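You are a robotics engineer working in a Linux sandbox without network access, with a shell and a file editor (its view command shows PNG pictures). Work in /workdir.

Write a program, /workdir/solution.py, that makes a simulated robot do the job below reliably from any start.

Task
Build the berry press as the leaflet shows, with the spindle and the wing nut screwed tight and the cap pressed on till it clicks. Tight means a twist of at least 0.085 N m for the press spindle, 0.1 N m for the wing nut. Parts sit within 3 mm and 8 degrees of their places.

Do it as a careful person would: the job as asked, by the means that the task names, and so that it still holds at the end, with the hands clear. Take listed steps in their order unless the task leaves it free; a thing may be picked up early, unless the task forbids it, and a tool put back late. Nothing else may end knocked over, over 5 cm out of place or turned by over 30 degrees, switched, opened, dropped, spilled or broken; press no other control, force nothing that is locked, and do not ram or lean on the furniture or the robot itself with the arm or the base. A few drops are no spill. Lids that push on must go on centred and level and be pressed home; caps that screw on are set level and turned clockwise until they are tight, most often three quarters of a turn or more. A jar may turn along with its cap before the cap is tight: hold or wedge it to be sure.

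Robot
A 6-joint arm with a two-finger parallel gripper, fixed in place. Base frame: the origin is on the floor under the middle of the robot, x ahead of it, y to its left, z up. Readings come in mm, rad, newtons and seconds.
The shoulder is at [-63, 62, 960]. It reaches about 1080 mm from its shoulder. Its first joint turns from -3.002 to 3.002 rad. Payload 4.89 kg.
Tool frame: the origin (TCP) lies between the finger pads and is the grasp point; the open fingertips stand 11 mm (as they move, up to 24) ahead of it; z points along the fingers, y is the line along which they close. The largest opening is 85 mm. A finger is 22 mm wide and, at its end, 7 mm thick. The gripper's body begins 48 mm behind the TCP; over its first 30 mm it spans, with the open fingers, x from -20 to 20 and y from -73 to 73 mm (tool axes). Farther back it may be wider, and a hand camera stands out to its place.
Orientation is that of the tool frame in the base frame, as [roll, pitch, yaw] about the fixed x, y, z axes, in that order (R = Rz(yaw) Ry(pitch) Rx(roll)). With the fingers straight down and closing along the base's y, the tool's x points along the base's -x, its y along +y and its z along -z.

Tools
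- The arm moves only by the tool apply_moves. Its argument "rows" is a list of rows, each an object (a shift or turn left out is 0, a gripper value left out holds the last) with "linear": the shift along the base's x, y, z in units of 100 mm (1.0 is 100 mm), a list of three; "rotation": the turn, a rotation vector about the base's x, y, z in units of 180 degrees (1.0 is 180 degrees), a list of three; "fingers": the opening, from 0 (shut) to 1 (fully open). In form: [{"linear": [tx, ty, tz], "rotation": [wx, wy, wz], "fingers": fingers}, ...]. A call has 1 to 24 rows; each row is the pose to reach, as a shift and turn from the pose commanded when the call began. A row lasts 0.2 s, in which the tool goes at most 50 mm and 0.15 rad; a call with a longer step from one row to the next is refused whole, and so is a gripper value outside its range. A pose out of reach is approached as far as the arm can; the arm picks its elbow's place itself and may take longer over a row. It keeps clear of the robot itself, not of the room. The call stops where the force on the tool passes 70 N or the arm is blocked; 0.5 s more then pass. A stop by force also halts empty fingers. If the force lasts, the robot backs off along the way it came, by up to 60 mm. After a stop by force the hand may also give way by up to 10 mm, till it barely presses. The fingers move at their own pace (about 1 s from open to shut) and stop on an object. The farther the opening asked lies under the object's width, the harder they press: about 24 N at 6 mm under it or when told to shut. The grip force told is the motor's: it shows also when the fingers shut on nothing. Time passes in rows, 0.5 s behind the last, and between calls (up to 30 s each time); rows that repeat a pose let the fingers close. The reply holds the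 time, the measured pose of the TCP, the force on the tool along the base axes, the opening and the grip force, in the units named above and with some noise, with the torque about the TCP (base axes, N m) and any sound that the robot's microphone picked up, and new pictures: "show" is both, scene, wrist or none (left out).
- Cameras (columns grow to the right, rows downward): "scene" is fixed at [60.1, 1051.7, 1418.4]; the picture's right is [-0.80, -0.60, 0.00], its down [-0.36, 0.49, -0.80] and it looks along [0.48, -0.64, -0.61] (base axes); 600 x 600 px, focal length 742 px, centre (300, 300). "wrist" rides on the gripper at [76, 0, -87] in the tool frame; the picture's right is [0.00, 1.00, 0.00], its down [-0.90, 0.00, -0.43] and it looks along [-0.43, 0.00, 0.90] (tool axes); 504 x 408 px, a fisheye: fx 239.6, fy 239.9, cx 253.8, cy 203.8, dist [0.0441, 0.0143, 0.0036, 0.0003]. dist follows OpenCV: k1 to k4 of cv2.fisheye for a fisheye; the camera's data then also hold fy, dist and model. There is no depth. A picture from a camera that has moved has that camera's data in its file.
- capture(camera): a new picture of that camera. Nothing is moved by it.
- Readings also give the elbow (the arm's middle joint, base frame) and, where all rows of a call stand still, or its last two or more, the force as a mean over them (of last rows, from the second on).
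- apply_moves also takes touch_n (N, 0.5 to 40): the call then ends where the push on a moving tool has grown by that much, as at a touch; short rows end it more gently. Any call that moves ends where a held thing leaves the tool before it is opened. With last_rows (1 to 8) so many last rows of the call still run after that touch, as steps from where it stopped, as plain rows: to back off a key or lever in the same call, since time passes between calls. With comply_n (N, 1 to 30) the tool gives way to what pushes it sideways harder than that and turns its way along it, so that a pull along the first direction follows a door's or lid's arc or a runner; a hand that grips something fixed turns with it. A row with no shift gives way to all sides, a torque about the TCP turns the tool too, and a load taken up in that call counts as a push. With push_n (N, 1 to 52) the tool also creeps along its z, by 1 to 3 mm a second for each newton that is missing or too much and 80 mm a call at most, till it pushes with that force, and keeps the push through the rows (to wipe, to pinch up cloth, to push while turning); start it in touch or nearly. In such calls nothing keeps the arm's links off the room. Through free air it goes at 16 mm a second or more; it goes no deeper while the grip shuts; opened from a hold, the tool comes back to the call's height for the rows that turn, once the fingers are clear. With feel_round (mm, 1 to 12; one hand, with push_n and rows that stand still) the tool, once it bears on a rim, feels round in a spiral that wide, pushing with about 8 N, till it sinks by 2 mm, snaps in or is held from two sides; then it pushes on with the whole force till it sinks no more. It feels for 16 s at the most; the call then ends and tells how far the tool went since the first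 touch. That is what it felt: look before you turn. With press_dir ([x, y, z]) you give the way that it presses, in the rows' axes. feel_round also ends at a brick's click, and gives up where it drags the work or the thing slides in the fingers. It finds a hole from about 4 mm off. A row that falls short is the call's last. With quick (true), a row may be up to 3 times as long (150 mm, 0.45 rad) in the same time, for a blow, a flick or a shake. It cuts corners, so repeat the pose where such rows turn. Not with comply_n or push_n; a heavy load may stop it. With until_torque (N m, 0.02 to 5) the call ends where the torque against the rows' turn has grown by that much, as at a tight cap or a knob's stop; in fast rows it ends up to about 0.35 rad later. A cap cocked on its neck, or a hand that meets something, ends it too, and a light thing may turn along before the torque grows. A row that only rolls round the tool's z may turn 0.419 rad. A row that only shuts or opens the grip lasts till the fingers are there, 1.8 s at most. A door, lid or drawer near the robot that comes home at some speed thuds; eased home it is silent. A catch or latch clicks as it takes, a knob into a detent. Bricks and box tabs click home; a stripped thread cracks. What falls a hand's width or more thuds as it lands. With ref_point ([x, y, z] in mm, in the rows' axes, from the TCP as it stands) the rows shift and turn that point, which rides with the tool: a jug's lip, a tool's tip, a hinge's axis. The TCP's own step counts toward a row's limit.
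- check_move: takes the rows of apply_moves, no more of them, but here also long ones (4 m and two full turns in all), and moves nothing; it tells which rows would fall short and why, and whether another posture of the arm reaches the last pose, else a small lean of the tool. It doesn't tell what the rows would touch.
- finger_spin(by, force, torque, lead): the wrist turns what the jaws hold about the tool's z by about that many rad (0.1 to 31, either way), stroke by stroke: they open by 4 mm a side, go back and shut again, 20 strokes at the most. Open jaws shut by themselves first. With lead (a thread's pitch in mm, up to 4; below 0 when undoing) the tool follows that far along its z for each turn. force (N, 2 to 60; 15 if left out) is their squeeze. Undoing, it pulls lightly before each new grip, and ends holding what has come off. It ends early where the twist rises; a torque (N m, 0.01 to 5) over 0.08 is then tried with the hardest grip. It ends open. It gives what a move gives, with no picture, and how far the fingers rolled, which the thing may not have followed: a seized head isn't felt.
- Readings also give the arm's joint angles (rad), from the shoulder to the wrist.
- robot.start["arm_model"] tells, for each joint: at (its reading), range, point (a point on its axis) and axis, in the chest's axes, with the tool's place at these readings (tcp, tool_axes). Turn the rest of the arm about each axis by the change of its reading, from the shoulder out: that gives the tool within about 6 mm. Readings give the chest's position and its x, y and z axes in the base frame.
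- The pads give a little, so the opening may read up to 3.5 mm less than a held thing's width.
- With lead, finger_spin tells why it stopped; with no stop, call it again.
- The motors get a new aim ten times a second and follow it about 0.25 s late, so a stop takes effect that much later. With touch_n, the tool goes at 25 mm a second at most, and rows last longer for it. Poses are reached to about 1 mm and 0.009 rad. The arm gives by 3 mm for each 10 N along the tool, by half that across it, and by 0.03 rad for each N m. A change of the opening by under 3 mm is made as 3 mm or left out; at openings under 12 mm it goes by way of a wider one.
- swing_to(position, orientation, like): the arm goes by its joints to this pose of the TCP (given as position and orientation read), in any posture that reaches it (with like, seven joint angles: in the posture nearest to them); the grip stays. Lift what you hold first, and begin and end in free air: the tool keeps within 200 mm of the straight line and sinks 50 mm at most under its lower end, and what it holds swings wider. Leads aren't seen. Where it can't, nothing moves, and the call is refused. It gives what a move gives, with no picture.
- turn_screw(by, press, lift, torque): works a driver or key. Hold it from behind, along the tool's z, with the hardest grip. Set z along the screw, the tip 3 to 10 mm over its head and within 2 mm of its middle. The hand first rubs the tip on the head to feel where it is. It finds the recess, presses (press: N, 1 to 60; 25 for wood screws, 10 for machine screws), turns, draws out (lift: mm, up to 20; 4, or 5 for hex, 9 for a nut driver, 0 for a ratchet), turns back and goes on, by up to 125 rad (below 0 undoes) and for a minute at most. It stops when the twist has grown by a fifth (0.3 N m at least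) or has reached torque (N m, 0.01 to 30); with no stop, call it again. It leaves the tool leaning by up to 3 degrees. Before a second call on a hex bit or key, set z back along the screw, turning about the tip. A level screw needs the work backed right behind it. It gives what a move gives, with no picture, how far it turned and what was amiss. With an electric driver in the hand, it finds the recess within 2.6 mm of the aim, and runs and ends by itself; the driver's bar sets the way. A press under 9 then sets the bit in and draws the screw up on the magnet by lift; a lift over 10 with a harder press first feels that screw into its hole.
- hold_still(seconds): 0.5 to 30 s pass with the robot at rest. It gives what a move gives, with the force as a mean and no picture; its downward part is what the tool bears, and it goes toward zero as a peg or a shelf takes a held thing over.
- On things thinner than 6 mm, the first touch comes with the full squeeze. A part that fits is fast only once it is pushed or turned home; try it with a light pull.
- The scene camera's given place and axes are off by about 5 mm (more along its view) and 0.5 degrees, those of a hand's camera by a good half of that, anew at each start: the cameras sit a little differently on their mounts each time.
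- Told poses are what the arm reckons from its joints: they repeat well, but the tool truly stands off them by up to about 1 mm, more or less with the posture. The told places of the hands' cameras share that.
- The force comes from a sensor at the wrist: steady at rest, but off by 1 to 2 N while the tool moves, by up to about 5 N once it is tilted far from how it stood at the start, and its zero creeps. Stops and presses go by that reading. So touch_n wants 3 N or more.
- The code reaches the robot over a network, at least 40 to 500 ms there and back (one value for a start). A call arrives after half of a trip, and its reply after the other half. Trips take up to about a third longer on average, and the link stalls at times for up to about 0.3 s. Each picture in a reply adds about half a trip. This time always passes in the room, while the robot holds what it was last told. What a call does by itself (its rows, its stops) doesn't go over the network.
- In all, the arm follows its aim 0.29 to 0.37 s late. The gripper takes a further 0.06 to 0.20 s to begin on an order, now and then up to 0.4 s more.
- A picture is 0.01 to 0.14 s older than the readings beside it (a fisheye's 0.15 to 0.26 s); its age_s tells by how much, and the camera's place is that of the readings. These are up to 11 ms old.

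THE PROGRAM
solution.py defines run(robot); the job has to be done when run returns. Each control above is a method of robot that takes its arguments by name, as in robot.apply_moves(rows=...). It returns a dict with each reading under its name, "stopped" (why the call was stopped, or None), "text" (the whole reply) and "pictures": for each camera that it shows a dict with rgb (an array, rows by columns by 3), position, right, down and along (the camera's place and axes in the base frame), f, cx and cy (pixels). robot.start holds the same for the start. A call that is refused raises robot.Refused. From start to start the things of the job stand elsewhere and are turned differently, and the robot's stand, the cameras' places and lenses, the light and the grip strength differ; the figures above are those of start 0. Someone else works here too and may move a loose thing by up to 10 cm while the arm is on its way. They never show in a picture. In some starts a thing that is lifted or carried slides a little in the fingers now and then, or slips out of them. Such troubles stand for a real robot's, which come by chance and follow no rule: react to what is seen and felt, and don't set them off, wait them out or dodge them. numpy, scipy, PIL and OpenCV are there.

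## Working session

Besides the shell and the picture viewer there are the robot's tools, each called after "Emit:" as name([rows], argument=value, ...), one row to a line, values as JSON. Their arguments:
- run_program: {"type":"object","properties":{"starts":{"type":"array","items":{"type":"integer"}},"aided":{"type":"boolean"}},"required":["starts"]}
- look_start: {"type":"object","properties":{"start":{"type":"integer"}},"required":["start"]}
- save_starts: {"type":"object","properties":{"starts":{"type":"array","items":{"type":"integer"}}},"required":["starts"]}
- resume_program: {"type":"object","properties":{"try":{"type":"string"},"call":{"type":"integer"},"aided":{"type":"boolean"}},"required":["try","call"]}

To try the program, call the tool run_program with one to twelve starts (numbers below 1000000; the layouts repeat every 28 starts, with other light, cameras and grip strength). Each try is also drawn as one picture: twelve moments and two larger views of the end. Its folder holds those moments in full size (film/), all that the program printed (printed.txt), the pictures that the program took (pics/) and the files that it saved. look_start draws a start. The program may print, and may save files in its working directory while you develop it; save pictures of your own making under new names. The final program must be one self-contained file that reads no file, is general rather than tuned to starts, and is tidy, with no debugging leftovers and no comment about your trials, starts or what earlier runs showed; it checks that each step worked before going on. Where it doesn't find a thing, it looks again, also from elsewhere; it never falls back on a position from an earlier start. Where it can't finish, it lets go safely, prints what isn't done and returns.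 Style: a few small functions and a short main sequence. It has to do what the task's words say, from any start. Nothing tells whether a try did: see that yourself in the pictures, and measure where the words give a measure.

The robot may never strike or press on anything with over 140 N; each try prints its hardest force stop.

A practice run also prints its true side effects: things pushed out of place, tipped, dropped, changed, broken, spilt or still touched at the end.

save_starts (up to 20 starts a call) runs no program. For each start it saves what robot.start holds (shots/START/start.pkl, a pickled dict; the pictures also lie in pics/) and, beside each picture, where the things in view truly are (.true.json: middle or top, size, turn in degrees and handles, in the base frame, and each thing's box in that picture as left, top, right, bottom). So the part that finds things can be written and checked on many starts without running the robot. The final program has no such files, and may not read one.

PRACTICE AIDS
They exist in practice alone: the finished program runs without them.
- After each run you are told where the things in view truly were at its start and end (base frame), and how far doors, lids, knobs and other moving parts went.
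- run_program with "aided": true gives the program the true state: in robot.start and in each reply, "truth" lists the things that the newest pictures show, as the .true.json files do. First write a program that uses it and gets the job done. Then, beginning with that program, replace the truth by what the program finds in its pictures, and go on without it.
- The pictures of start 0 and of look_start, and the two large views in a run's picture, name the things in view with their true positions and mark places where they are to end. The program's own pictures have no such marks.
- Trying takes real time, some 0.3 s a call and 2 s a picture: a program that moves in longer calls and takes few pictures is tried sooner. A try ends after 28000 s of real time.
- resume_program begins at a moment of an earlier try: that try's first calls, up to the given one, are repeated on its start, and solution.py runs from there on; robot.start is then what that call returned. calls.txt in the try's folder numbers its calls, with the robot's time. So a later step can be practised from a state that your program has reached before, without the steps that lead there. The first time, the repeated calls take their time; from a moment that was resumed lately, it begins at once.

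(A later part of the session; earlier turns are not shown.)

```bash
cd /workdir && cat src/6_build.py
```

```text
# ---------------------------------------------------------------- picking and placing

SPINDLE_TWIST, NUT_TWIST = 0.12, 0.18       # N m, with a margin over what the task asks


@dataclass
class Grip:
    """The tool's poses that take a part and set it down, and the width between the fingers."""
    here: np.ndarray
    there: np.ndarray
    width: float
    cost: float
    slack: float = SLACK

    @property
    def opening(self):
        return self.width + self.slack


def crowding(bench, part, pose, opening):
    """A cost for how near the open hand comes to other things than the part."""
    gaps = bench.gaps(pose, opening, 10, part)
    return 0.5 * ((10 - gaps) ** 2).sum() + 500 * (0.8 - gaps).clip(0).sum()


def is_awkward(bench, part, grip, margin=0, lift=0):
    costs = [crowding(bench, part, pose, grip.opening + 2 * margin) for pose in (grip.here, raised(grip.there, 10))]
    return grip.cost + strain(raised(grip.here, lift)) + sum(costs) > AWKWARD


def easiest_way(seat, period, in_hand):
    """Of the turns at which a part fits its seat, the one that the arm reaches best."""
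    ways = [seat @ spin(turn) for turn in np.arange(0, 2 * PI, period or PI / 6)]
    return min(ways, key=lambda way: strain(raised(way @ inv(in_hand), 60)))


def grips_for_seats(part, seats, leans=None):
    """Ways to take an upright part to any of the seats. A tall one that leans is best taken so that it can't swing."""
    for hold, seat in product(part.kind.holds, seats):
        for yaw, lean in product(hold.yaws, hold.leans if leans is None else leans):
            tips = frame(hold.tips + 11 * abs(np.sin(lean)) * UP, yaw * UP) @ frame(turn=(0, lean, 0))
            grip = tips @ frame(fingertips(hold.width) * UP) @ DOWN
            there = easiest_way(seat, part.kind.period, inv(grip)) @ grip
            swing = abs((part.pose @ spin(yaw))[2, 0]) if part.kind.holder else 0
            yield Grip(part.pose @ grip, there, hold.width, hold.cost + 60 * abs(lean) + 400 * swing)


def grip_that_turns(part, tips, lean, place, turn, width, cost):
    """A grip with the fingertips at a pose, leaning along its x, that sets the part down turned back by so much."""
    tips = raised(tips, max(part.bottom + 1.5 + 11 * abs(np.sin(lean)) - tips[2, 3], 0))
    here = tips @ frame(turn=(0, lean, 0)) @ frame(fingertips(width) * UP) @ DOWN
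    turned = frame(turn=(0, -turn, 0)) @ inv(tips)
    after = Thing(part.kind, turned @ part.pose)
    there = place @ shifted(turned, (*-after.middle[:2], -after.bottom)) @ here
    return [Grip(here @ spin(roll), there @ spin(roll), width, cost + 20 * (lean * np.cos(roll) > 0.6))
            for roll in (0, PI)]


def level_hold(part):
    """The hold on a fallen part at which the fingers close level."""
    return min(part.kind.holds, key=lambda hold: round(abs((part.pose @ spin(hold.yaws[0]))[2, 1])))


def grips_for_turning(part, places):
    """Ways to turn a fallen part toward upright, leaning one way to take it and the other to set it down.
    The wing nut can't turn far enough for that: it is set on a wing, past its balance."""
    kind, hold = part.kind, level_hold(part)
    turn = min(part.slant - kind.rests[kind.rests.index(part.tilt) - 1], 2.0)
    for yaw, lean in product([0] if part.lies else hold.yaws, (0.7, 0.87)):
        tips = frame(apply(part.pose, kind.waist * UP), (part.heading + yaw) * UP)
        for place in (place @ spin(way) for place in places for way in (hold.yaws if kind.holder else ANY_YAW)):
            yield from grip_that_turns(part, tips, lean, place, turn, hold.width, norm(turn_of(inv(place) @ tips)))


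def grips_for_laying(bench, part):
    """Ways to lay a fallen part on a free place, pointing so that the hand can come at it to turn it."""
    kind, width = part.kind, level_hold(part).width
    hand = frame((kind.waist - kind.height / 2, 0, 20), (0, 0.8, 0)) @ frame(30 * UP) @ DOWN @ spin(PI)
    places = [(cost + strain(raised(free @ spin(yaw) @ hand, 60)), free @ spin(yaw))
              for cost, free in bench.free_places(part) for yaw in ANY_YAW]
    place = cheapest(places, lambda place: strain(place @ hand) + crowding(bench, part, place @ hand, width + SLACK))
    holds = [(0, along, -5, abs(along)) for along in kind.alongs]
    if kind is not SPINDLE:
        holds.append((PI / 2, 0, -5, 2e3 * part.pose[2, 2] ** 2) if part.lies else (0, 0, 3.5, 60))
    for (across, along, height, cost), lean in product(holds, np.arange(-0.6, 0.7, 0.3)):
        tips = frame(part.middle + along * part.pose[:3, 2] + height * UP, (part.heading + across) * UP)
        for grip in grip_that_turns(part, tips, lean, place @ spin(across), 0,
                                    kind.height if across else width, cost + 60 * abs(lean)):
            yield from (grip, replace(grip, slack=SLACK / 2, cost=grip.cost + 60))


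def choose_grip(bench, part, grips):
    """The grip with most room and ease at both ends of its way, preferring one that has not been tried."""
    def effort(grip):
        at_end = max(strain(grip.there), strain(raised(grip.there, 60)))
        return grip.cost + strain(grip.here) + strain(raised(grip.here, lift)) + at_end

    def risk(grip):
        repeats = sum(20 * (norm(grip.here - tried) < 10) + 30 * (apart(gripper(0), grip.here, tried) < 15)
                      for tried in bench.tried)
        return repeats + sum(crowding(bench, part, pose, grip.opening) for pose in (grip.here, grip.there))

    lift = np.ptp(part.points[:, 2]) + 20
    return cheapest(((effort(grip), grip) for grip in grips), risk)


def pick(bench, part, grip):
    arm, name, width = bench.arm, part.kind.name, grip.width
    bench.tried.append(grip.here)
    above = grip.here @ frame((apply(inv(grip.here), part.points)[:, 2].min() - fingertips(width) - 12) * UP)
    bench.travel(raised(above, bench.headroom(above, grip.opening, 1)), grip.opening)
    if not bench.has_stayed(part, arm.view()):
        raise Trouble(f"the {name} has moved")
    short = arm.feel_to(grip.here)
    if arm.reply["stopped"]:
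        arm.move(raised(arm.pose, 1.5))
    if short < 3:
        arm.set_fingers(0)
    if short >= 3 or abs(arm.opening - width) > 3:
        part.score = 0
        raise Trouble(f"the fingers missed the {name}")
    in_hand = frame((inv(arm.pose) @ grip.here)[:3, 3] * (1, 0, 1)) @ inv(grip.here) @ part.pose
    if not part.has_heading:
        in_hand = in_hand @ spin(np.arctan2(-in_hand[1, 0], in_hand[1, 1]))
    bench.loose.remove(part)
    bench.load = Load(part.kind, in_hand, width=width, taken_at=arm.pose)
    arm.move(raised(grip.here, 20), step=10)
    bench.check_load()


def lower(bench, goal, near_enough=5, at_worst=0):
    """Lowers the held part to the goal; where it catches, pushes gently and then feels round for the way in."""
    arm, goal = bench.arm, goal.copy()
    for feel in ({}, {"feel_round": 4}, {}, {"feel_round": 6}):
        short = arm.feel_to(raised(goal, -3)) - 3
        bench.check_load()
        if short > 2.5 and arm.reply["stopped"]:
            arm.press(10, press_dir=[0, 0, -1], **feel)
            goal[:2, 3], short = arm.pose[:2, 3], arm.pose[2, 3] - goal[2, 3]
        if short < near_enough:
            break
    bench.check_load()
    if short >= max(near_enough, at_worst):
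        raise Trouble(f"the {bench.load.kind.name} did not go in")


def release(bench, width):
    bench.unload(bench.arm.pose)
    bench.arm.set_fingers(width + SLACK)
    bench.rise()


def set_down(bench, pose):
    bench.travel(raised(pose, SLIDE + 12))
    lower(bench, pose, at_worst=SLIDE)
    release(bench, bench.load.width)


def fetch(bench, kind, seat):
    """Takes a part: of those that stand, the farthest. One that has fallen over or is awkward to take
    is first stood on a better place."""
    for _ in range(8):
        parts = [part for part in bench.loose if part.kind is kind]
        if not parts:
            raise Stuck(f"no {kind.name} was found")
        part = max(parts, key=lambda p: (p.score > 0, not p.tilt, p.bottom > BOARD_TOP + 15, norm(p.at - SHOULDER)))
        if in_doubt := part.score == 0:
            bench.locate_neighbours(part)
        bench.locate(part)
        if not part.tilt:
            grip = choose_grip(bench, part, grips_for_seats(part, [bench.pan.pose @ seat]))
            if not is_awkward(bench, part, grip):
                return pick(bench, part, grip)
            leans = np.arange(-0.6, 0.7, 0.15)
            grip = choose_grip(bench, part, grips_for_seats(part, bench.standing_places(part), leans))
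        elif any(other.score > 0 and not other.tilt for other in parts):
            continue
        else:
            grip = choose_grip(bench, part, grips_for_turning(part, bench.standing_places(part)))
            if in_doubt or is_awkward(bench, part, grip, margin=3, lift=50):
                grip = choose_grip(bench, part, grips_for_laying(bench, part))
        pick(bench, part, grip)
        set_down(bench, grip.there)
    raise Stuck(f"the {kind.name} could not be stood up")


def line_up(bench, seat, period):
    """Brings the held part over its seat, sure that the pan is still there; gives the tool's pose that sets it in."""
    for _ in range(4):
        way = easiest_way(bench.pan.pose @ seat, period, bench.load.pose)
        goal, lift = way @ inv(bench.load.pose), bench.pan.points[:, 2].max() + 14 - way[2, 3]
        bench.travel(raised(goal, lift))
        if bench.has_stayed(bench.pan, bench.arm.view()):
            bench.arm.move(raised(goal, lift - 4))
            return goal
        bench.locate(bench.pan)
    raise Trouble("the pan keeps moving")


def sits_at(bench, part, seat):
    """Looks whether a part that was let go sits at its seat."""
    expected = Thing(part.kind, bench.pan.pose @ seat)
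    views, others = bench.close_views(expected), bench.things(but=part)
    if part.kind is NUT:    # its wings may point any way
        expected = best(rated(views, Thing(NUT, expected.pose @ spin(turn)), others) for turn in np.arange(0, PI, 0.05))
    found = fit(views, expected, (1, 1, 5, 2, 2, 8 * part.has_heading), others, 6)
    part.pose, part.score = (found.pose, found.score) if found.score > SEEN else (on_board(found.pose), 0)
    miss = inv(expected.pose) @ found.pose
    return part.score > 0 and norm(miss[:3, 3]) < 3 and norm(turn_of(miss)) < 0.13


# ---------------------------------------------------------------- the steps of the leaflet

def set_on(bench, seat, near_enough=8):
    lower(bench, line_up(bench, seat, bench.load.kind.period), near_enough)
    release(bench, bench.load.width)


def slide_on(bench, seat):
    """For the plate, whose last few millimetres the palm can't follow past the spindle."""
    set_on(bench, raised(seat, 10))


def start_thread(bench, seat, near_enough=5):
    """Sets the held part on its thread and gives it half a turn, till a light pull shows that it has caught."""
    arm, pan, load = bench.arm, bench.pan, bench.load
    for aside in (0, 0), (1.5, 0), (-1.5, 0), (0, 1.5), (0, -1.5), (3.5, 0), (-3.5, 0), (0, 3.5), (0, -3.5):
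        wound_up = bearing(pan.at) + PI / 2 - yaw_of(pan.pose) + yaw_of(DOWN @ load.pose)
        lower(bench, line_up(bench, seat @ frame((*aside, 0), wound_up * UP), 2 * PI), near_enough)
        arm.follow(between(arm.aim, arm.aim @ load.pose @ spin(PI) @ inv(load.pose)), push_n=5)
        came_off = arm.move(raised(arm.pose, 10), step=1.2, touch_n=max(arm.reply["wrist_force"][2], 0) + 6)
        bench.check_load()
        if not came_off:
            return bench.unload(arm.pose)
    raise Trouble(f"the {load.kind.name} did not catch its thread")


def screw_spindle(bench, seat):
    arm, width = bench.arm, bench.load.width
    start_thread(bench, raised(seat, 5.5), SLIDE)
    for _ in range(6):
        arm.call("finger_spin", by=15, force=15, torque=SPINDLE_TWIST, lead=1.0)
        if "torque" in str(arm.reply["stopped"]):
            return release(bench, width)
        if arm.opening < width - 5:
            break
    raise Stuck("the spindle did not come tight")


def turn_till_tight(arm, goal):
    """Rolls the hand on to the goal; tells whether the nut came tight on the way."""
    at_rest = arm.reply["torque"][2]
    if arm.move(goal, turn=0.39, until_torque=NUT_TWIST):
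        return False
    for _ in range(12):     # a fast turn springs back after its stop, so the rest goes in small steps
        arm.follow([arm.aim @ spin(0.1)] * 2)
        if arm.reply["torque"][2] - at_rest > NUT_TWIST:
            return True
    return False


def screw_nut(bench, seat):
    """Half a turn at a time, lifting the open fingers over the wings to go back."""
    arm, load, pan = bench.arm, bench.load, bench.pan
    start_thread(bench, raised(seat, 9.4))
    half_turn = pan.pose @ spin(PI) @ inv(pan.pose)
    home = tool(apply(pan.pose @ seat, [0, 0, 2 + fingertips(load.width)]), bearing(pan.at) + PI / 2)
    for stroke in range(1, 20):
        grip = raised(home, max(9.4 - 0.75 * stroke, 0.75))
        arm.set_fingers(load.width + SLACK)
        arm.move(raised(half_turn @ grip, 30))
        arm.move(raised(grip, 30), turn=0.39)
        arm.move(grip)
        arm.set_fingers(0)
        if turn_till_tight(arm, raised(half_turn @ grip, -0.75)):
            return release(bench, load.width)
    raise Stuck("the wing nut did not come tight")


def press_cap(bench, seat):
    """Sets the cap on the spindle's tip, then presses it with the shut fingertips till it clicks."""
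    arm = bench.arm
    arm.clicked = False
    set_on(bench, raised(seat, 2), 5)
    top = tool(apply(bench.pan.pose @ seat, [0, 0, 18.5 + fingertips(0)]), bearing(bench.pan.at))
    arm.move(raised(top, 20))
    arm.set_fingers(0)
    arm.feel_to(raised(top, -2))
    for force in (15, 30, 42, 52):
        if force <= 30 or not arm.clicked:
            arm.press(force)
    arm.move(raised(arm.pose, 60))
    if not arm.clicked:
        raise Stuck("the cap did not click")


def leaflet_steps():
    """Each part, its seat in the pan's frame and how it is fitted. Every other stave goes in first, to leave room."""
    sockets = [spin(k * PI / 5) @ frame((48.35, 0, 24)) for k in (0, 2, 4, 6, 8, 1, 3, 5, 7, 9)]
    stack = [(HOOP, 78, 0, set_on), (SPINDLE, 24, 0, screw_spindle), (PLATE, 34, 0, slide_on),
             (BLOCK, 100, 0, set_on), (BLOCK, 114, PI / 2, set_on), (WASHER, 128, 0, set_on),
             (NUT, 136, 0, screw_nut), (CAP, 153, 0, press_cap)]
    return ([(STAVE, seat, set_on) for seat in sockets]
            + [(kind, frame(height * UP, yaw * UP), action) for kind, height, yaw, action in stack])


def install(bench, kind, seat, action):
    """Fetches a part and fits it; after a mishap, tries again with a new grip."""
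    for _ in range(8):
        try:
            if bench.load:
                set_down(bench, bench.load.taken_at)
                bench.locate(bench.pan)
            fetch(bench, kind, seat)
            action(bench, seat)
            if sits_at(bench, bench.loose[-1], seat):
                return bench.build_in(bench.loose[-1], seat)
            raise (Trouble if action in (set_on, slide_on) else Stuck)(f"the {kind.name} is not at its seat")
        except Trouble as trouble:
            print(f"Trying again: {trouble}.")
            bench.back_off()
    raise Stuck(f"the {kind.name} could not be fitted")


def let_go(bench):
    """Sets down what the hand still holds: where it was taken, or else right under the hand."""
    try:
        bench.back_off()
        if bench.load:
            set_down(bench, bench.load.taken_at)
    except (Trouble, Stuck, bench.arm.robot.Refused):
        if bench.load:
            bench.arm.feel_to(raised(bench.arm.pose, -200))
            release(bench, bench.load.width)


def run(robot):
    bench, steps = Bench(robot), leaflet_steps()
    try:
        bench.take_stock()
        while steps:
            install(bench, *steps[0])
            steps.pop(0)
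        print("The press is built.")
    except (Trouble, Stuck, robot.Refused) as reason:
        print(f"Stopped: {reason}. Not done: {', '.join(kind.name for kind, _, _ in steps)}.")
        let_go(bench)
```

```bash
cd /workdir && cat src/5_bench.py
```

```text
# ---------------------------------------------------------------- the bench

WORK_AREA = (200, -100), (790, 1000)
SURVEYS = ([(400, y) for y in range(850, 0, -160)] + [(560, y) for y in range(110, 800, 160)],
           [(600, y) for y in range(830, 0, -160)] + [(360, y) for y in range(110, 950, 160)])
SLACK = 14      # how much wider than a part the fingers open
SLIDE = 28      # how far a part may slide down in the fingers


@dataclass(eq=False)
class Load(Thing):
    """The part in the hand, with its pose in the tool's frame."""
    width: float = 0.0
    taken_at: np.ndarray = None     # the tool's pose when it was taken


def cheapest(offers, extra=lambda option: 0):
    """Of pairs of a cost and an option, the best option; the extra cost is reckoned only where it may matter."""
    least, choice = np.inf, None
    for cost, option in sorted(offers, key=lambda offer: offer[0]):
        if cost < least and (cost := cost + extra(option)) < least:
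            least, choice = cost, option
    return choice


def on_board(pose):
    return frame((*pose[:2, 3], BOARD_TOP), yaw_of(pose) * UP)


class Bench:
    """What is known of the things on the bench, and the ways to move and look among them."""

    def __init__(self, robot):
        self.arm = Arm(robot)
        self.board = self.leaflet = self.load = None
        self.pan = None     # with all that has been built into it
        self.loose = []
        self.holders = []
        self.tried = []     # the tool's poses for the grips so far

    def things(self, but=None):
        return [thing for thing in [self.pan] + self.loose if thing not in (None, but)]

    def build_in(self, part, seat):
        self.loose.remove(part)
        solids = [solid.placed(seat) for solid in part.kind.solids]
        self.pan.kind = Kind(PAN.name, self.pan.kind.solids + solids, PAN.period)

    def carried(self, pose):
        return [Thing(self.load.kind, pose @ self.load.pose)] if self.load else []

    def unload(self, pose):
        """Counts the part in the hand as loose again, to be looked for where this pose of the tool puts it."""
        self.loose += self.carried(pose)
        self.load = None

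    def gaps(self, pose, opening, enough, but=None):
        """The room between the hand, with its load, and each thing."""
        hand = [Thing(gripper(round(opening)), pose), Thing(CAMERA, pose), Thing(WRIST, wrist_of(pose))]
        around = filter(None, [TABLE, self.board, self.leaflet] + self.holders + self.things(but))
        return np.array([min(gap(part, thing, enough) for part in hand + self.carried(pose)) for thing in around])

    def free_places(self, part):
        """Other places on the board, each with a cost: low if it is near the part, in reach and has room round it."""
        places = apply(self.board.pose, [(x, y, 10) for x in range(-100, 51, 25) for y in range(-325, 326, 25)])
        taken = np.vstack([thing.points for thing in self.things(but=part) + self.holders])
        for place in places[norm(places - part.middle, axis=1) > 20]:
            room, reach = min(norm(taken - place, axis=1).min(), 90), strain(tool(place + 100 * UP, bearing(place)))
            yield norm(place - part.at) / 9 + 90 - room + reach, frame(place)

    def standing_places(self, part):
        """Poses at which a part can be stood: the nearest empty holders if it needs one, else a free place."""
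        empty = [holder.pose for holder in self.holders if holder.kind is part.kind.holder
                 and not any(overlap(holder, thing) for thing in self.things(but=part))]
        return sorted(empty, key=lambda pose: norm(pose[:3, 3] - SHOULDER))[:3] or [cheapest(self.free_places(part))]

    def is_sunk(self, thing):
        """Whether a fit has put a thing into the table, the board or the pan's floor."""
        foot = (*thing.points[thing.points[:, 2] < thing.points[:, 2].min() + 3, :2].mean(0), thing.bottom + 3)
        floor = [Thing(PAN_FLOOR, self.pan.pose)] if self.pan and thing.kind is not self.pan.kind else []
        tops = [TABLE, self.board] + floor
        return any(top.kind.solids[0].distance(apply(inv(top.pose), [foot])) < -2 for top in tops)

    def has_room(self, thing, others):
        """Whether a thing can be at its place: clear of the others, and on the board if it stands in a holder."""
        beside_board = BOARD.solids[0].distance(apply(inv(self.board.pose), [(*thing.at[:2], TABLE_TOP)]))[0] > 0
        if beside_board and thing.kind.holder and not thing.lies:
            return False
        return thing.gleams or not any(overlap(thing, other) for other in others)   # the spindle's fall shifts things

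    def headroom(self, pose, opening, room):
        """How far the hand has to go up from this pose to have that much room."""
        lifts = (lift for lift in range(0, 200, 10) if self.gaps(raised(pose, lift), opening, room).min() >= room)
        return next(lifts, 200)

    def rise(self):
        arm = self.arm
        arm.move(raised(arm.aim, self.headroom(arm.aim, arm.opening, 15)), step=20)

    def travel(self, goal, opening=None, near_enough=8):
        """Goes to the goal over whatever stands in the way. A load is carried low and gently."""
        arm = self.arm
        path = [arm.aim] + between(arm.aim, goal, 40, 0.4)
        if self.load:
            path[1:-1] = [raised(pose, min(arm.aim[2, 3], goal[2, 3]) - pose[2, 3]) for pose in path[1:-1]]
        heights = np.array([pose[2, 3] for pose in path])
        for k, pose in enumerate(path[1:-1], 1):
            if lift := self.headroom(pose, max(opening or 0, arm.opening), SLIDE + 4 if self.load else 18):
                heights[k - 1:k + 2] = heights[k - 1:k + 2].clip(pose[2, 3] + lift)
        heights = np.minimum(np.maximum.accumulate(heights), np.maximum.accumulate(heights[::-1])[::-1])
        path = [raised(pose, height - pose[2, 3]) for pose, height in zip(path, heights)]
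        corners, step = [arm.aim, path[0]] + path + [path[-1], goal], 20 if self.load else 45
        rows = [pose for start, end in zip(corners, corners[1:]) for pose in between(start, end, step)]
        arrived = arm.follow(rows, opening)
        self.check_load()
        if "force" in str(arm.reply["stopped"]):
            raise Stuck("the hand ran into something")
        if not arrived or norm(arm.pose[:3, 3] - goal[:3, 3]) > near_enough:
            raise Trouble(f"the arm stopped on its way ({arm.reply['stopped']})")

    def check_load(self):
        if self.load and (self.arm.opening < self.load.width - 5 or self.arm.reply["grip_force"] < 4):
            self.unload(raised(self.arm.pose, self.load.taken_at[2, 3] - self.arm.pose[2, 3]))
            part = self.loose[-1]
            part.score = float(norm(part.at - self.pan.at) > 100)   # nearer, a part that is built in may pass for it
            raise Trouble(f"the {part.kind.name} slipped out of the fingers")

    def back_off(self):
        """After a mishap: lets go of what isn't being carried, and gets clear."""
        if not self.load:
            self.arm.set_fingers(self.arm.opening + SLACK)
        self.rise()

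    def view_from(self, pose):
        self.travel(raised(pose, self.headroom(pose, 85, 25)), None if self.load else 85, 80)
        return self.arm.view()

    def close_views(self, thing):
        points = thing.points
        middle, height = (points.min(0) + points.max(0)) / 2, np.ptp(points[:, 2])
        poses = [viewpoint(middle, (20, side, 65 + height / 2)) for side in (-45, 45)]
        poses.sort(key=lambda pose: norm(pose[:3, 3] - self.arm.aim[:3, 3]))
        return [self.view_from(pose) for pose in poses]

    def side_views(self, part):
        """Slanting pictures from across its heading, or of its ends if it lies, as far as the arm reaches."""
        roll = wrap(bearing(part.at) - part.heading + PI / 2 * part.lies, PI)
        poses = [viewpoint(part.middle, (40, side, 40), roll) for side in (-120, 120)]
        return [self.view_from(pose) for pose in poses if strain(pose) < min(map(strain, poses)) + 50]

    def survey(self, places):
        return [self.view_from(viewpoint(np.array([x, y, BOARD_TOP]), (35, 0, 215))) for x, y in places]

    def find_pan(self, sweep):
        """Looks at the pan from all round, which also tells how the camera sits on its mount."""
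        guess = next(pan for pan in sweep.candidates(PAN, resting_poses(PAN)) if self.has_room(pan, [self.leaflet]))
        stations = (40, 155, 2.4, 0), (20, 165, 0.8, 0), (-15, 155, 0, 0.5), (60, 155, -0.8, 0), (0, 155, -2.4, 0)
        poses = [frame(guess.at, (bearing(guess.at) + yaw) * UP) @ frame((ahead, 0, height), (0, -lean, 0)) @ DOWN
                 for ahead, height, yaw, lean in stations]
        pan = calibrate([self.view_from(pose) for pose in poses], guess)
        return pan if pan.score > SURE else None

    def find_board(self, sweep):
        poses = [frame((0, 0, TABLE_TOP), turn * UP) for turn in np.radians(np.arange(-5, 5.1, 0.5))]
        guesses = islice(sweep.candidates(BOARD, poses), 6)
        self.board = best(fit(sweep.views, guess, (3, 3, 0, 0, 0, 1), (), 2) for guess in guesses)
        self.leaflet = Thing(LEAFLET, self.board.pose @ frame((273, 0, 0)))

    def search(self, sweep, wanted, but=None):
        """The likeliest places for so many parts of each wanted kind, clear of the board and the other things."""
        others = [self.leaflet] + [thing for thing in self.things(but) if thing.score > SEEN]
        ways = [(kind, tilt) for kind in wanted for tilt in kind.rests
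                if tilt < PI and (but or not (tilt and kind.holder))]
        guesses = []
        for kind, tilt in ways:
            shape = in_holder(kind) if not tilt else HIGHLIGHT if kind is SPINDLE else kind
            outlines = sweep.candidates(shape, resting_poses(kind, tilt))
            things = (Thing(kind, outline.pose) for outline in outlines)
            guesses += islice((thing for thing in things if self.has_room(thing, others)), 3 * wanted[kind] + 4)
        fits = [fit_resting(nearest_views(sweep.views, guess), guess, others) for guess in guesses]
        found, missing = [], dict(wanted)
        for thing in sorted(fits, key=lambda thing: -thing.score):
            if missing[thing.kind] and not self.is_sunk(thing) and self.has_room(thing, others + found):
                found.append(thing)
                missing[thing.kind] -= 1
        return found

    def take_stock(self):
        """Finds the board, the pan and the parts; looks a second time, from elsewhere, if any is in doubt."""
        views, count = [], sum(sum(wanted.values()) for wanted in KIT)
        for places in SURVEYS:
            views += self.survey(places)
            if not self.pan:
                sweep = Sweep(views, *WORK_AREA)
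                self.find_board(sweep)
                self.pan = self.find_pan(sweep)
            sweep, self.loose = Sweep(views, *WORK_AREA), []
            self.find_board(sweep)
            for wanted in KIT:
                self.loose += self.search(sweep, wanted)
            self.holders = [Thing(part.kind.holder, part.pose) for part in self.loose if part.kind.holder]
            if self.pan and sum(part.score > SURE for part in self.loose) == count:
                return
        if not self.pan:
            raise Stuck("the pan was not found")

    def measure(self, thing, guess):
        """Measures a thing from close by, if two pictures in a row show it near the guess."""
        views = self.close_views(guess)
        others = self.things(but=thing) + self.carried(self.arm.pose)
        found = fit_pan(views, guess, others) if thing is self.pan else fit_resting(views, guess, others, close=True)
        weakest = min(rated([view], found, others).score for view in views)
        needed = CERTAIN if found.gleams or thing.kind is STAVE and found.lies else SURE
        if found.score < needed or weakest < 0.45 * found.score or self.is_sunk(found):
            return False
        if thing.kind.mark:
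            found = orient_by_mark(views, found)
        elif thing.kind is NUT:
            found = orient_nut(self.side_views(found), found, others)
        elif thing.kind is CAP:
            found = orient_cap(self.side_views(found) if found.lies else views, found)
        thing.pose, thing.score = found.pose, found.score
        return True

    def locate(self, thing):
        """Measures where a thing is now; if it isn't there, looks round the place and then everywhere."""
        if thing.score > 0 and self.measure(thing, thing):
            return
        middle = thing.at[:2]
        nearby = middle + [(-60, -70), (40, 0), (-60, 70), (0, 90)], (middle - 150, middle + 150)
        for places, area in (nearby, *((places, WORK_AREA) for places in SURVEYS)):
            views = self.survey(places)
            guesses = self.search(Sweep(views, *area), {thing.kind: 3}, thing)
            if thing.kind is SPINDLE:
                guesses.append(propped_spindle(views, self.pan, middle))
            for guess in sorted(guesses, key=lambda guess: -guess.score):
                if thing is self.pan:
                    guess.pose = shifted(thing.pose, (guess.at - thing.at) * (1, 1, 0))
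                if guess.score > SEEN and self.measure(thing, guess):
                    return
        thing.score = 0
        raise Trouble(f"the {thing.kind.name} was not found")

    def locate_neighbours(self, part):
        """Measures anew whatever may have been moved up against a part."""
        for thing in self.things(but=part):
            if thing.score > 0 and not thing.kind.holder and gap(part, thing, 130) < 130:
                self.locate(thing)

    def has_stayed(self, thing, view):
        """Whether a new picture shows the thing where it was measured."""
        others = self.things(but=thing) + self.carried(self.arm.pose)
        found = fit([view], thing, (3, 3, 0, 0, 0, 4 * thing.has_heading), others, 6)
        sight = thing.middle - view.camera[:3, 3]
        shift = norm(np.cross(found.points - thing.points, sight), axis=1).max() / norm(sight)
        return found.score > SEEN and (shift < 3 or thing.gleams)     # a highlight wanders with the viewpoint
```

```bash
cd /workdir && cat src/1_geometry.py src/2_parts.py src/4_arm.py
```

```text
"""Builds the berry press: parts are found by fitting their edges to the wrist camera's pictures."""
from dataclasses import dataclass, replace
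from functools import cached_property, lru_cache
from itertools import islice, product

import cv2
import numpy as np
from numpy.linalg import inv, norm
from scipy.optimize import minimize
from scipy.spatial.transform import Rotation

PI = np.pi
UP = np.array([0.0, 0.0, 1.0])


# ---------------------------------------------------------------- geometry (mm, rad, 4 x 4 poses)

def frame(at=(0, 0, 0), turn=(0, 0, 0)):
    pose = np.eye(4)
    pose[:3, :3], pose[:3, 3] = Rotation.from_rotvec(turn).as_matrix(), at
    return pose


def spin(angle):
    return frame(turn=angle * UP)


def shifted(pose, by):
    return frame(by) @ pose


def raised(pose, height):
    return shifted(pose, height * UP)


def apply(pose, points):
    return np.asarray(points) @ pose[:3, :3].T + pose[:3, 3]


def turn_of(pose):
    return Rotation.from_matrix(pose[:3, :3]).as_rotvec()


def wrap(angle, period=2 * PI):
    return (angle + period / 2) % period - period / 2


def lean_of(axis):
    """The rotation vector that takes the vertical to this axis."""
    about = np.cross(UP, axis)
    return about / max(norm(about), 1e-9) * np.arctan2(norm(about), axis[2])


def yaw_of(pose):
    return turn_of(frame(turn=-lean_of(pose[:3, 2])) @ pose)[2]


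def ring(radius):
    angles = np.linspace(0, 2 * PI, int(16 + radius), endpoint=False)
    return radius / np.cos(angles[1] / 2) * np.c_[np.cos(angles), np.sin(angles)]


def oblong(x0, x1, y0, y1, yaw=0.0):
    return np.array([(x0, y0), (x1, y0), (x1, y1), (x0, y1)]) @ spin(yaw)[:2, :2].T


class Prism:
    """A convex outline, perhaps with a hole, drawn out from z0 to z1."""

    def __init__(self, outline, z0, z1, hole=None, top_only=False):
        self.outline, self.z0, self.z1, self.inner, self.top_only = outline, z0, z1, hole, top_only
        self.normals, self.offsets = self.sides(outline)
        self.hole = None if hole is None else self.sides(hole)
        self.spacing = np.clip(np.ptp(outline, axis=0).max() / 12, 2.5, 15)
        rims = [(np.c_[o, np.full(len(o), z)]) for o in (outline, hole) if o is not None
                for z in ([z1] if top_only else [z0, z1])]
        self.rims = np.vstack([self.along(a, b) for rim in rims for a, b in zip(rim, np.roll(rim, -1, 0))])

    def placed(self, pose):
        """The same solid at an upright pose."""
        outline, hole = (o if o is None else o @ pose[:2, :2].T + pose[:2, 3] for o in (self.outline, self.inner))
        return Prism(outline, self.z0 + pose[2, 3], self.z1 + pose[2, 3], hole, self.top_only)

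    @staticmethod
    def sides(outline):
        step = np.roll(outline, -1, 0) - outline
        normals = np.c_[step[:, 1], -step[:, 0]] / norm(step, axis=1)[:, None]
        return normals, (normals * outline).sum(1)

    def along(self, a, b):
        count = max(1, round(norm(b - a) / self.spacing))
        points = a + (b - a) * (np.arange(count)[:, None] + 0.5) / count
        return np.c_[points, np.tile((b - a) / norm(b - a), (count, 1))]

    def uprights(self, corners):
        return [self.along(np.r_[corner, self.z0], np.r_[corner, self.z1]) for corner in corners]

    def edges(self, eye):
        """Points and directions of the edges and the silhouette."""
        facing = self.normals @ eye[:2] > self.offsets
        sharp = (facing != np.roll(facing, 1)) | (len(facing) == 4)
        return np.vstack([self.rims] + self.uprights([] if self.top_only else self.outline[sharp]))

    def hides(self, points, eye, slack=0.2):
        ray = eye - points
        rate = np.c_[ray[:, :2] @ self.normals.T, ray[:, 2], -ray[:, 2]] + 1e-9
        reach = -(self.excess(points) + slack) / rate
        enter = np.where(rate < 0, reach, 0).max(1).clip(0)
        leave = np.where(rate > 0, reach, 1).min(1).clip(None, 1)
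        if self.hole is None:
            return enter < leave
        walls = [((points + ray * t[:, None])[:, :2] @ self.hole[0].T - self.hole[1]).max(1) for t in (enter, leave)]
        return (enter < leave) & (np.maximum(*walls) > slack)

    def excess(self, points):
        return np.c_[points[:, :2] @ self.normals.T - self.offsets, points[:, 2] - self.z1, self.z0 - points[:, 2]]

    def distance(self, points):
        outside = self.excess(points).max(1)
        if self.hole is None:
            return outside
        return np.maximum(outside, (self.hole[1] - points[:, :2] @ self.hole[0].T).min(1))


def tube(radius, bore, z0, z1, **options):
    return Prism(ring(radius), z0, z1, ring(bore) if bore else None, **options)


def box(x0, x1, half_width, z0, z1, **options):
    return Prism(oblong(x0, x1, -half_width, half_width), z0, z1, **options)


# ---------------------------------------------------------------- the kit (origins: middle of the underside)

TABLE_TOP, BOARD_TOP = 740.0, 750.0
AWKWARD = 200       # the cost from which a grip only serves to move a part to a better place


@dataclass(frozen=True)
class Hold:
    """Where the fingertips go on a part, the width between them, and the yaws of the tool that fit there."""
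    tips: tuple
    width: float
    yaws: tuple = (0, PI)
    cost: float = 0.0
    leans: tuple = (0, -0.2, 0.2, -0.4, 0.4)


@dataclass(eq=False)
class Kind:
    name: str
    solids: list
    period: float = 0.0             # the turn about z after which it looks the same; 0 if it is round
    holds: tuple = ()
    leans: tuple = ()               # tilts at which it may rest against the board's edge
    holder: "Kind" = None           # what it stands in on the board
    rests: tuple = (0,)             # tilts about its y at which it can rest: upright, on its side, upside down
    waist: float = 0.0              # the height at which it is taken to be turned up
    alongs: tuple = (0,)            # how far from its middle it may be taken to be laid elsewhere
    mark: tuple = ()                # x and the range of z at which a stud or a thread tells its ends apart

    @cached_property
    def points(self):
        boxes = [solid for solid in self.solids if len(solid.outline) == 4]
        corners = [np.insert(solid.outline, 2, z, 1) for solid in boxes for z in (solid.z0, solid.z1)]
        uprights = [edge[:, :3] for solid in boxes for edge in solid.uprights(solid.outline)]
        return np.vstack(corners + [solid.rims[:, :3] for solid in self.solids] + uprights)

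    @cached_property
    def radius(self):
        return norm(self.points, axis=1).max()

    @cached_property
    def height(self):
        return self.points[:, 2].max()


@dataclass(eq=False)
class Thing:
    kind: Kind
    pose: np.ndarray
    score: float = 1.0              # how much of its outline the pictures showed; 0 once its place is in doubt

    @property
    def at(self):
        return self.pose[:3, 3]

    @property
    def points(self):
        return apply(self.pose, self.kind.points)

    @property
    def middle(self):
        return apply(self.pose, self.kind.height / 2 * UP)

    @property
    def bottom(self):
        return min(self.points[:, 2].min(), self.at[2])

    @property
    def slant(self):
        return np.arccos(self.pose[2, 2].clip(-1, 1))

    @property
    def tilt(self):
        return min(self.kind.rests, key=lambda rest: abs(rest - self.slant))

    @property
    def lies(self):
        return 0 < self.tilt < PI

    @property
    def gleams(self):
        return self.kind is SPINDLE and abs(self.slant - PI / 2) < 0.45

    @property
    def heading(self):
        x, y = self.pose[:2, 2] if self.lies else (self.pose[1, 1], -self.pose[0, 1])
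        return np.arctan2(y, x)

    @property
    def has_heading(self):
        return self.kind.period > 0 or self.lies


ANY_YAW = tuple(np.arange(12) * PI / 6)
SOCKETS = [Prism(oblong(41, 55.7, -13.8, 13.8, k * PI / 5), 24, 39, oblong(43.2, 53.5, -11.6, 11.6, k * PI / 5),
                 top_only=True) for k in range(10)]
SPOUT = [Prism(oblong(x - 1.3, x + 1.3, -93.5, -74), 20, 33.7, top_only=True) for x in (-12.7, 12.7)]
RIM_AND_BOSS = [tube(74.3, 70.7, 0, 34, top_only=True), tube(11.4, 5, 20, 34, top_only=True)]
PAN = Kind("pan", RIM_AND_BOSS + SPOUT + SOCKETS, 2 * PI)
PAN_FLOOR = Kind("floor", [tube(70, 0, -20, 20)])
STAVE = Kind("stave", [box(-4.5, 4.5, 11, 0, 68), box(-2.5, 2.5, 9, 68, 70, top_only=True),
                       box(-8.5, 8.5, 2.5, 48, 53, top_only=True)], PI,
             (Hold((0, 0, 56), 22, cost=5), Hold((0, 0, 56), 9, (PI / 2, -PI / 2))),
             holder=Kind("holder", [box(-9, 9, 16, 0, 8, top_only=True)]),
             rests=(0, 1.49, PI), waist=60, alongs=(-8, -22, 26), mark=(7, 44, 57))
HOOP = Kind("hoop", [tube(58, 55, 0, 14), box(57, 80, 6, 0, 14), box(-80, -57, 6, 0, 14)], PI,
            (Hold((71, 0, 2), 12, (0,)), Hold((-71, 0, 2), 12, (PI,)),      # best with the camera over the ring
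             Hold((71, 0, 2), 12, (PI,), 80), Hold((-71, 0, 2), 12, (0,), 80)))
SPINDLE = Kind("spindle", [tube(4, 0, 0, 12), tube(7, 0, 12, 130), tube(4, 0, 130, 139)], 0,
               tuple(Hold((0, 0, z), 14, ANY_YAW, cost, (0,)) for z, cost in ((88, 0), (116, AWKWARD))),
               holder=Kind("holder", [tube(14, 0, 0, 12)]),
               rests=(0, PI / 2, PI), waist=80, alongs=(0, -30, 30), mark=(0, 82, 128))
HIGHLIGHT = Kind("highlight", [tube(3.5, 0, 0, 139)])   # all that shows well of the spindle when it lies
PLATE = Kind("plate", [tube(38.5, 0, 0, 12), tube(15, 7.5, 12, 66)], 0,
             (Hold((0, 0, 52), 29.5, ANY_YAW, leans=(0,)),), leans=(0.16,))
BLOCK = Kind("block", [Prism(oblong(-30, 30, -14, 14), 0, 14, ring(7.6))], PI,
             (Hold((0, 0, 2), 28), Hold((0, 0, 2), 60, (PI / 2, -PI / 2), 100)))
WASHER = Kind("washer", [tube(14, 7.6, 0, 8)], 0, (Hold((0, 0, 1.5), 27.5, ANY_YAW),), leans=(0.45, 0.75))
NUT = Kind("wing nut", [tube(13, 7.6, 0, 16), box(12, 41, 3.5, 4, 15), box(-41, -12, 3.5, 4, 15)], PI,
           tuple(Hold((0, 0, z), 26, cost=cost, leans=(0,)) for z, cost in ((2, 0), (5, 30), (11.5, AWKWARD))),
           rests=(0, PI), waist=6)
CAP = Kind("cap", [tube(10.5, 0, 0, 18.5)], 0, (Hold((0, 0, 6), 21.6, ANY_YAW),), rests=(0, PI / 2, PI), waist=9.25)
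KIT = {HOOP: 1}, {SPINDLE: 1}, {PLATE: 1}, {STAVE: 10}, {BLOCK: 2}, {NUT: 1, CAP: 1, WASHER: 1}   # lookalikes together

TABLE = Thing(Kind("table", [box(0, 1400, 1400, -40, 0, top_only=True)]), frame(TABLE_TOP * UP))
BOARD = Kind("board", [box(-143.5, 143.5, 368, -40, 10, top_only=True)], PI)
LEAFLET = Kind("leaflet", [box(0.47 * z - 125, 125, 250, z, z + 25) for z in range(0, 250, 25)])


def fingertips(opening):
    """How far the fingertips stand ahead of the TCP."""
    return np.interp(opening, [0, 20, 40, 60, 85], [24, 23.7, 22, 19, 11])


@lru_cache
def gripper(opening):
    """The hand's shape; its knuckles are drawn out backward, to stand for their way in."""
    tip, inner = fingertips(opening), opening / 2
    halves = [(11, inner, inner + 8, tip - 22, tip), (11, inner, inner + 15, tip - 40, tip - 22),
              (14, inner + 2, inner + 34, tip - 60, tip - 38), (19, inner + 2, max(inner + 30, 64), -130, tip - 58)]
    fingers = [Prism(oblong(-x, x, y0, y1, yaw), z0, z1) for x, y0, y1, z0, z1 in halves for yaw in (0, PI)]
    return Kind("gripper", fingers + [box(-20, 20, 45, -80, -48), box(-58, 50, 45, -290, -80)])


CAMERA = Kind("camera", [box(45, 98, 16, -115, -83)])
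WRIST = Kind("wrist", [Prism(oblong(-150, 0, -190, 55), -50, 50)])


def gap(a, b, enough):
    """About the least distance between two things, if it is under enough."""
    least = enough
    for p, q in ((a, b), (b, a)):
        points, (low, high) = apply(inv(q.pose), p.points), (q.kind.points.min(0), q.kind.points.max(0))
        points = points[((points > (*low[:2] - enough, -np.inf)) & (points < high + enough)).all(1)]
        if len(points):
            least = min(least, *(solid.distance(points).min() for solid in q.kind.solids))
    return least


def apart(kind, pose, other):
    """How far any point of a part moves from one pose to the other."""
    return norm(apply(pose - other, kind.points), axis=1).max()


def overlap(a, b):
    """Whether the middle of one thing lies on the other, as seen from above."""
    def covers(thing, solid, place):
        height = apply(thing.pose, (solid.z0 + solid.z1) / 2 * UP)[2]
        return solid.distance(apply(inv(thing.pose), [(*place[:2], height)])) < (2 if a.lies or b.lies else 8)
    return any(covers(p, solid, q.middle) for p, q in ((a, b), (b, a)) for solid in p.kind.solids)


# ---------------------------------------------------------------- the arm

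DOWN = frame(turn=(0, PI, 0))
SHOULDER = np.array([60.0, 0.0, 960.0])     # on the first joint's axis


class Trouble(Exception):
    """A step did not work out, but may be tried again."""


class Stuck(Exception):
    """The job can't go on."""


def tool(at, yaw, lean=(0, 0, 0)):
    return frame(at, lean) @ spin(yaw) @ DOWN


def bearing(point):
    """The way that the arm faces when its wrist is over this point."""
    x, y = point[:2] - SHOULDER[:2]
    return np.arctan2(y, x) - np.arcsin(min(133.3 / np.hypot(x, y), 1))


def wrist_of(pose):
    """The wrist's pose for a pose of the tool: x along its middle joint's axis, y along its first's."""
    centre = pose[:3, 3] - 242 * pose[:3, 2]
    level = frame(centre, bearing(centre) * UP)
    return level @ frame(turn=(0, np.arctan2(-level[:3, 0] @ pose[:3, 2], -pose[2, 2]), 0))


def strain(pose):
    """A cost under 4 for poses that the arm reaches with ease, rising steeply toward its limits."""
    wrist = wrist_of(pose)
    reach = apply(wrist, (-99.7, -133.3, 0)) - SHOULDER
    nearest = 175 + 0.7 * max(-reach[2], 0)     # below the shoulder, the robot's body is in the forearm's way
    roll = abs(np.arctan2(wrist[:3, 0] @ pose[:3, 1], -wrist[:3, 0] @ pose[:3, 0]))
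    fold = np.arcsin(-wrist[:3, 1] @ pose[:3, 2])   # toward the forearm, which the open fingers would touch
    return max(norm(reach) - 793, nearest - norm(reach), 0) ** 2 + 4e3 * max(roll - 2.6, fold - 0.75, 0) + roll


def between(start, goal, step=45, turn=0.135):
    """Evenly spaced poses up to the goal; the hand rolls the way that its last joint allows."""
    ends = []
    for pose in (start, goal):
        facing = bearing(pose[:3, 3])
        ends.append(np.r_[pose[:3, 3], facing + wrap(yaw_of(pose @ DOWN) - facing), lean_of(-pose[:3, 2])])
    change = ends[1] - ends[0]
    count = int(np.ceil(max(norm(change[:3]) / step, norm(change[3:]) / turn, 1)))
    return [tool(q[:3], q[3], q[4:]) for q in np.linspace(*ends, count + 1)[1:]]


def viewpoint(point, offset, roll=0):
    """A pose from which the point lies at this offset in the tool's axes, leaning outward if it is far."""
    poses = [tool(point, bearing(point)) @ frame(turn=(0, -lean, 0)) @ spin(roll) @ frame(-np.array(offset))
             for lean in np.arange(0, 0.8, 0.1)]
    return min(poses, key=lambda pose: strain(pose) + 50 * (1 + pose[2, 2]))


class Arm:
    """The robot, moved by poses in the base frame."""

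    def __init__(self, robot):
        self.robot, self.mount, self.clicked = robot, np.eye(4), False
        self.read(robot.start)
        self.aim = self.pose

    def read(self, reply):
        self.reply, self.opening = reply, reply["opening"]
        self.pose = frame(reply["position"], Rotation.from_euler("xyz", reply["orientation"]).as_rotvec())
        self.clicked |= any(sound in str(reply.get("heard")) for sound in ("snap", "click"))

    def call(self, control, **arguments):
        """Runs a control that moves the tool as it sees fit."""
        self.read(getattr(self.robot, control)(**arguments))
        self.aim = self.pose

    def follow(self, path, opening=None, **options):
        """Runs along the poses; tells whether it came to their end."""
        fingers = {} if opening is None else {"fingers": min(opening, 85) / 85}
        while path:
            poses, path = path[:24], path[24:]
            rows = [dict(linear=list((pose[:3, 3] - self.aim[:3, 3]) / 100),
                         rotation=list(turn_of(pose @ inv(self.aim)) / PI), **fingers) for pose in poses]
            self.call("apply_moves", rows=rows, **options)
            miss = inv(poses[-1]) @ self.pose
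            shift, turn = norm(miss[:3, 3]), norm(turn_of(miss))
            if self.reply["stopped"]:
                return False
            if shift < 1.5 and turn < 0.02:
                self.aim = poses[-1] @ frame(miss[:3, 3] / 2, turn_of(miss) / 2)
            elif path and (shift > 30 or turn > 0.1):
                return False
            elif path:
                path = between(self.aim, path[0]) + path[1:]
        return True

    def move(self, goal, opening=None, step=45, turn=0.135, **options):
        return self.follow(between(self.aim, goal, step, turn) + [goal], opening, **options)

    def feel_to(self, goal):
        """Moves gently till the goal or a touch; tells how far above the goal it is then."""
        self.move(goal, step=3.5, touch_n=4)
        return self.pose[2, 3] - goal[2, 3]

    def press(self, force, **options):
        self.call("apply_moves", rows=[{}] * 8, push_n=force, **options)

    def set_fingers(self, opening):
        self.follow([self.aim], opening)

    def view(self):
        picture = self.robot.capture(camera="wrist")["pictures"]["wrist"]
        return View(picture, Thing(gripper(round(self.opening)), self.pose), self.mount)
```

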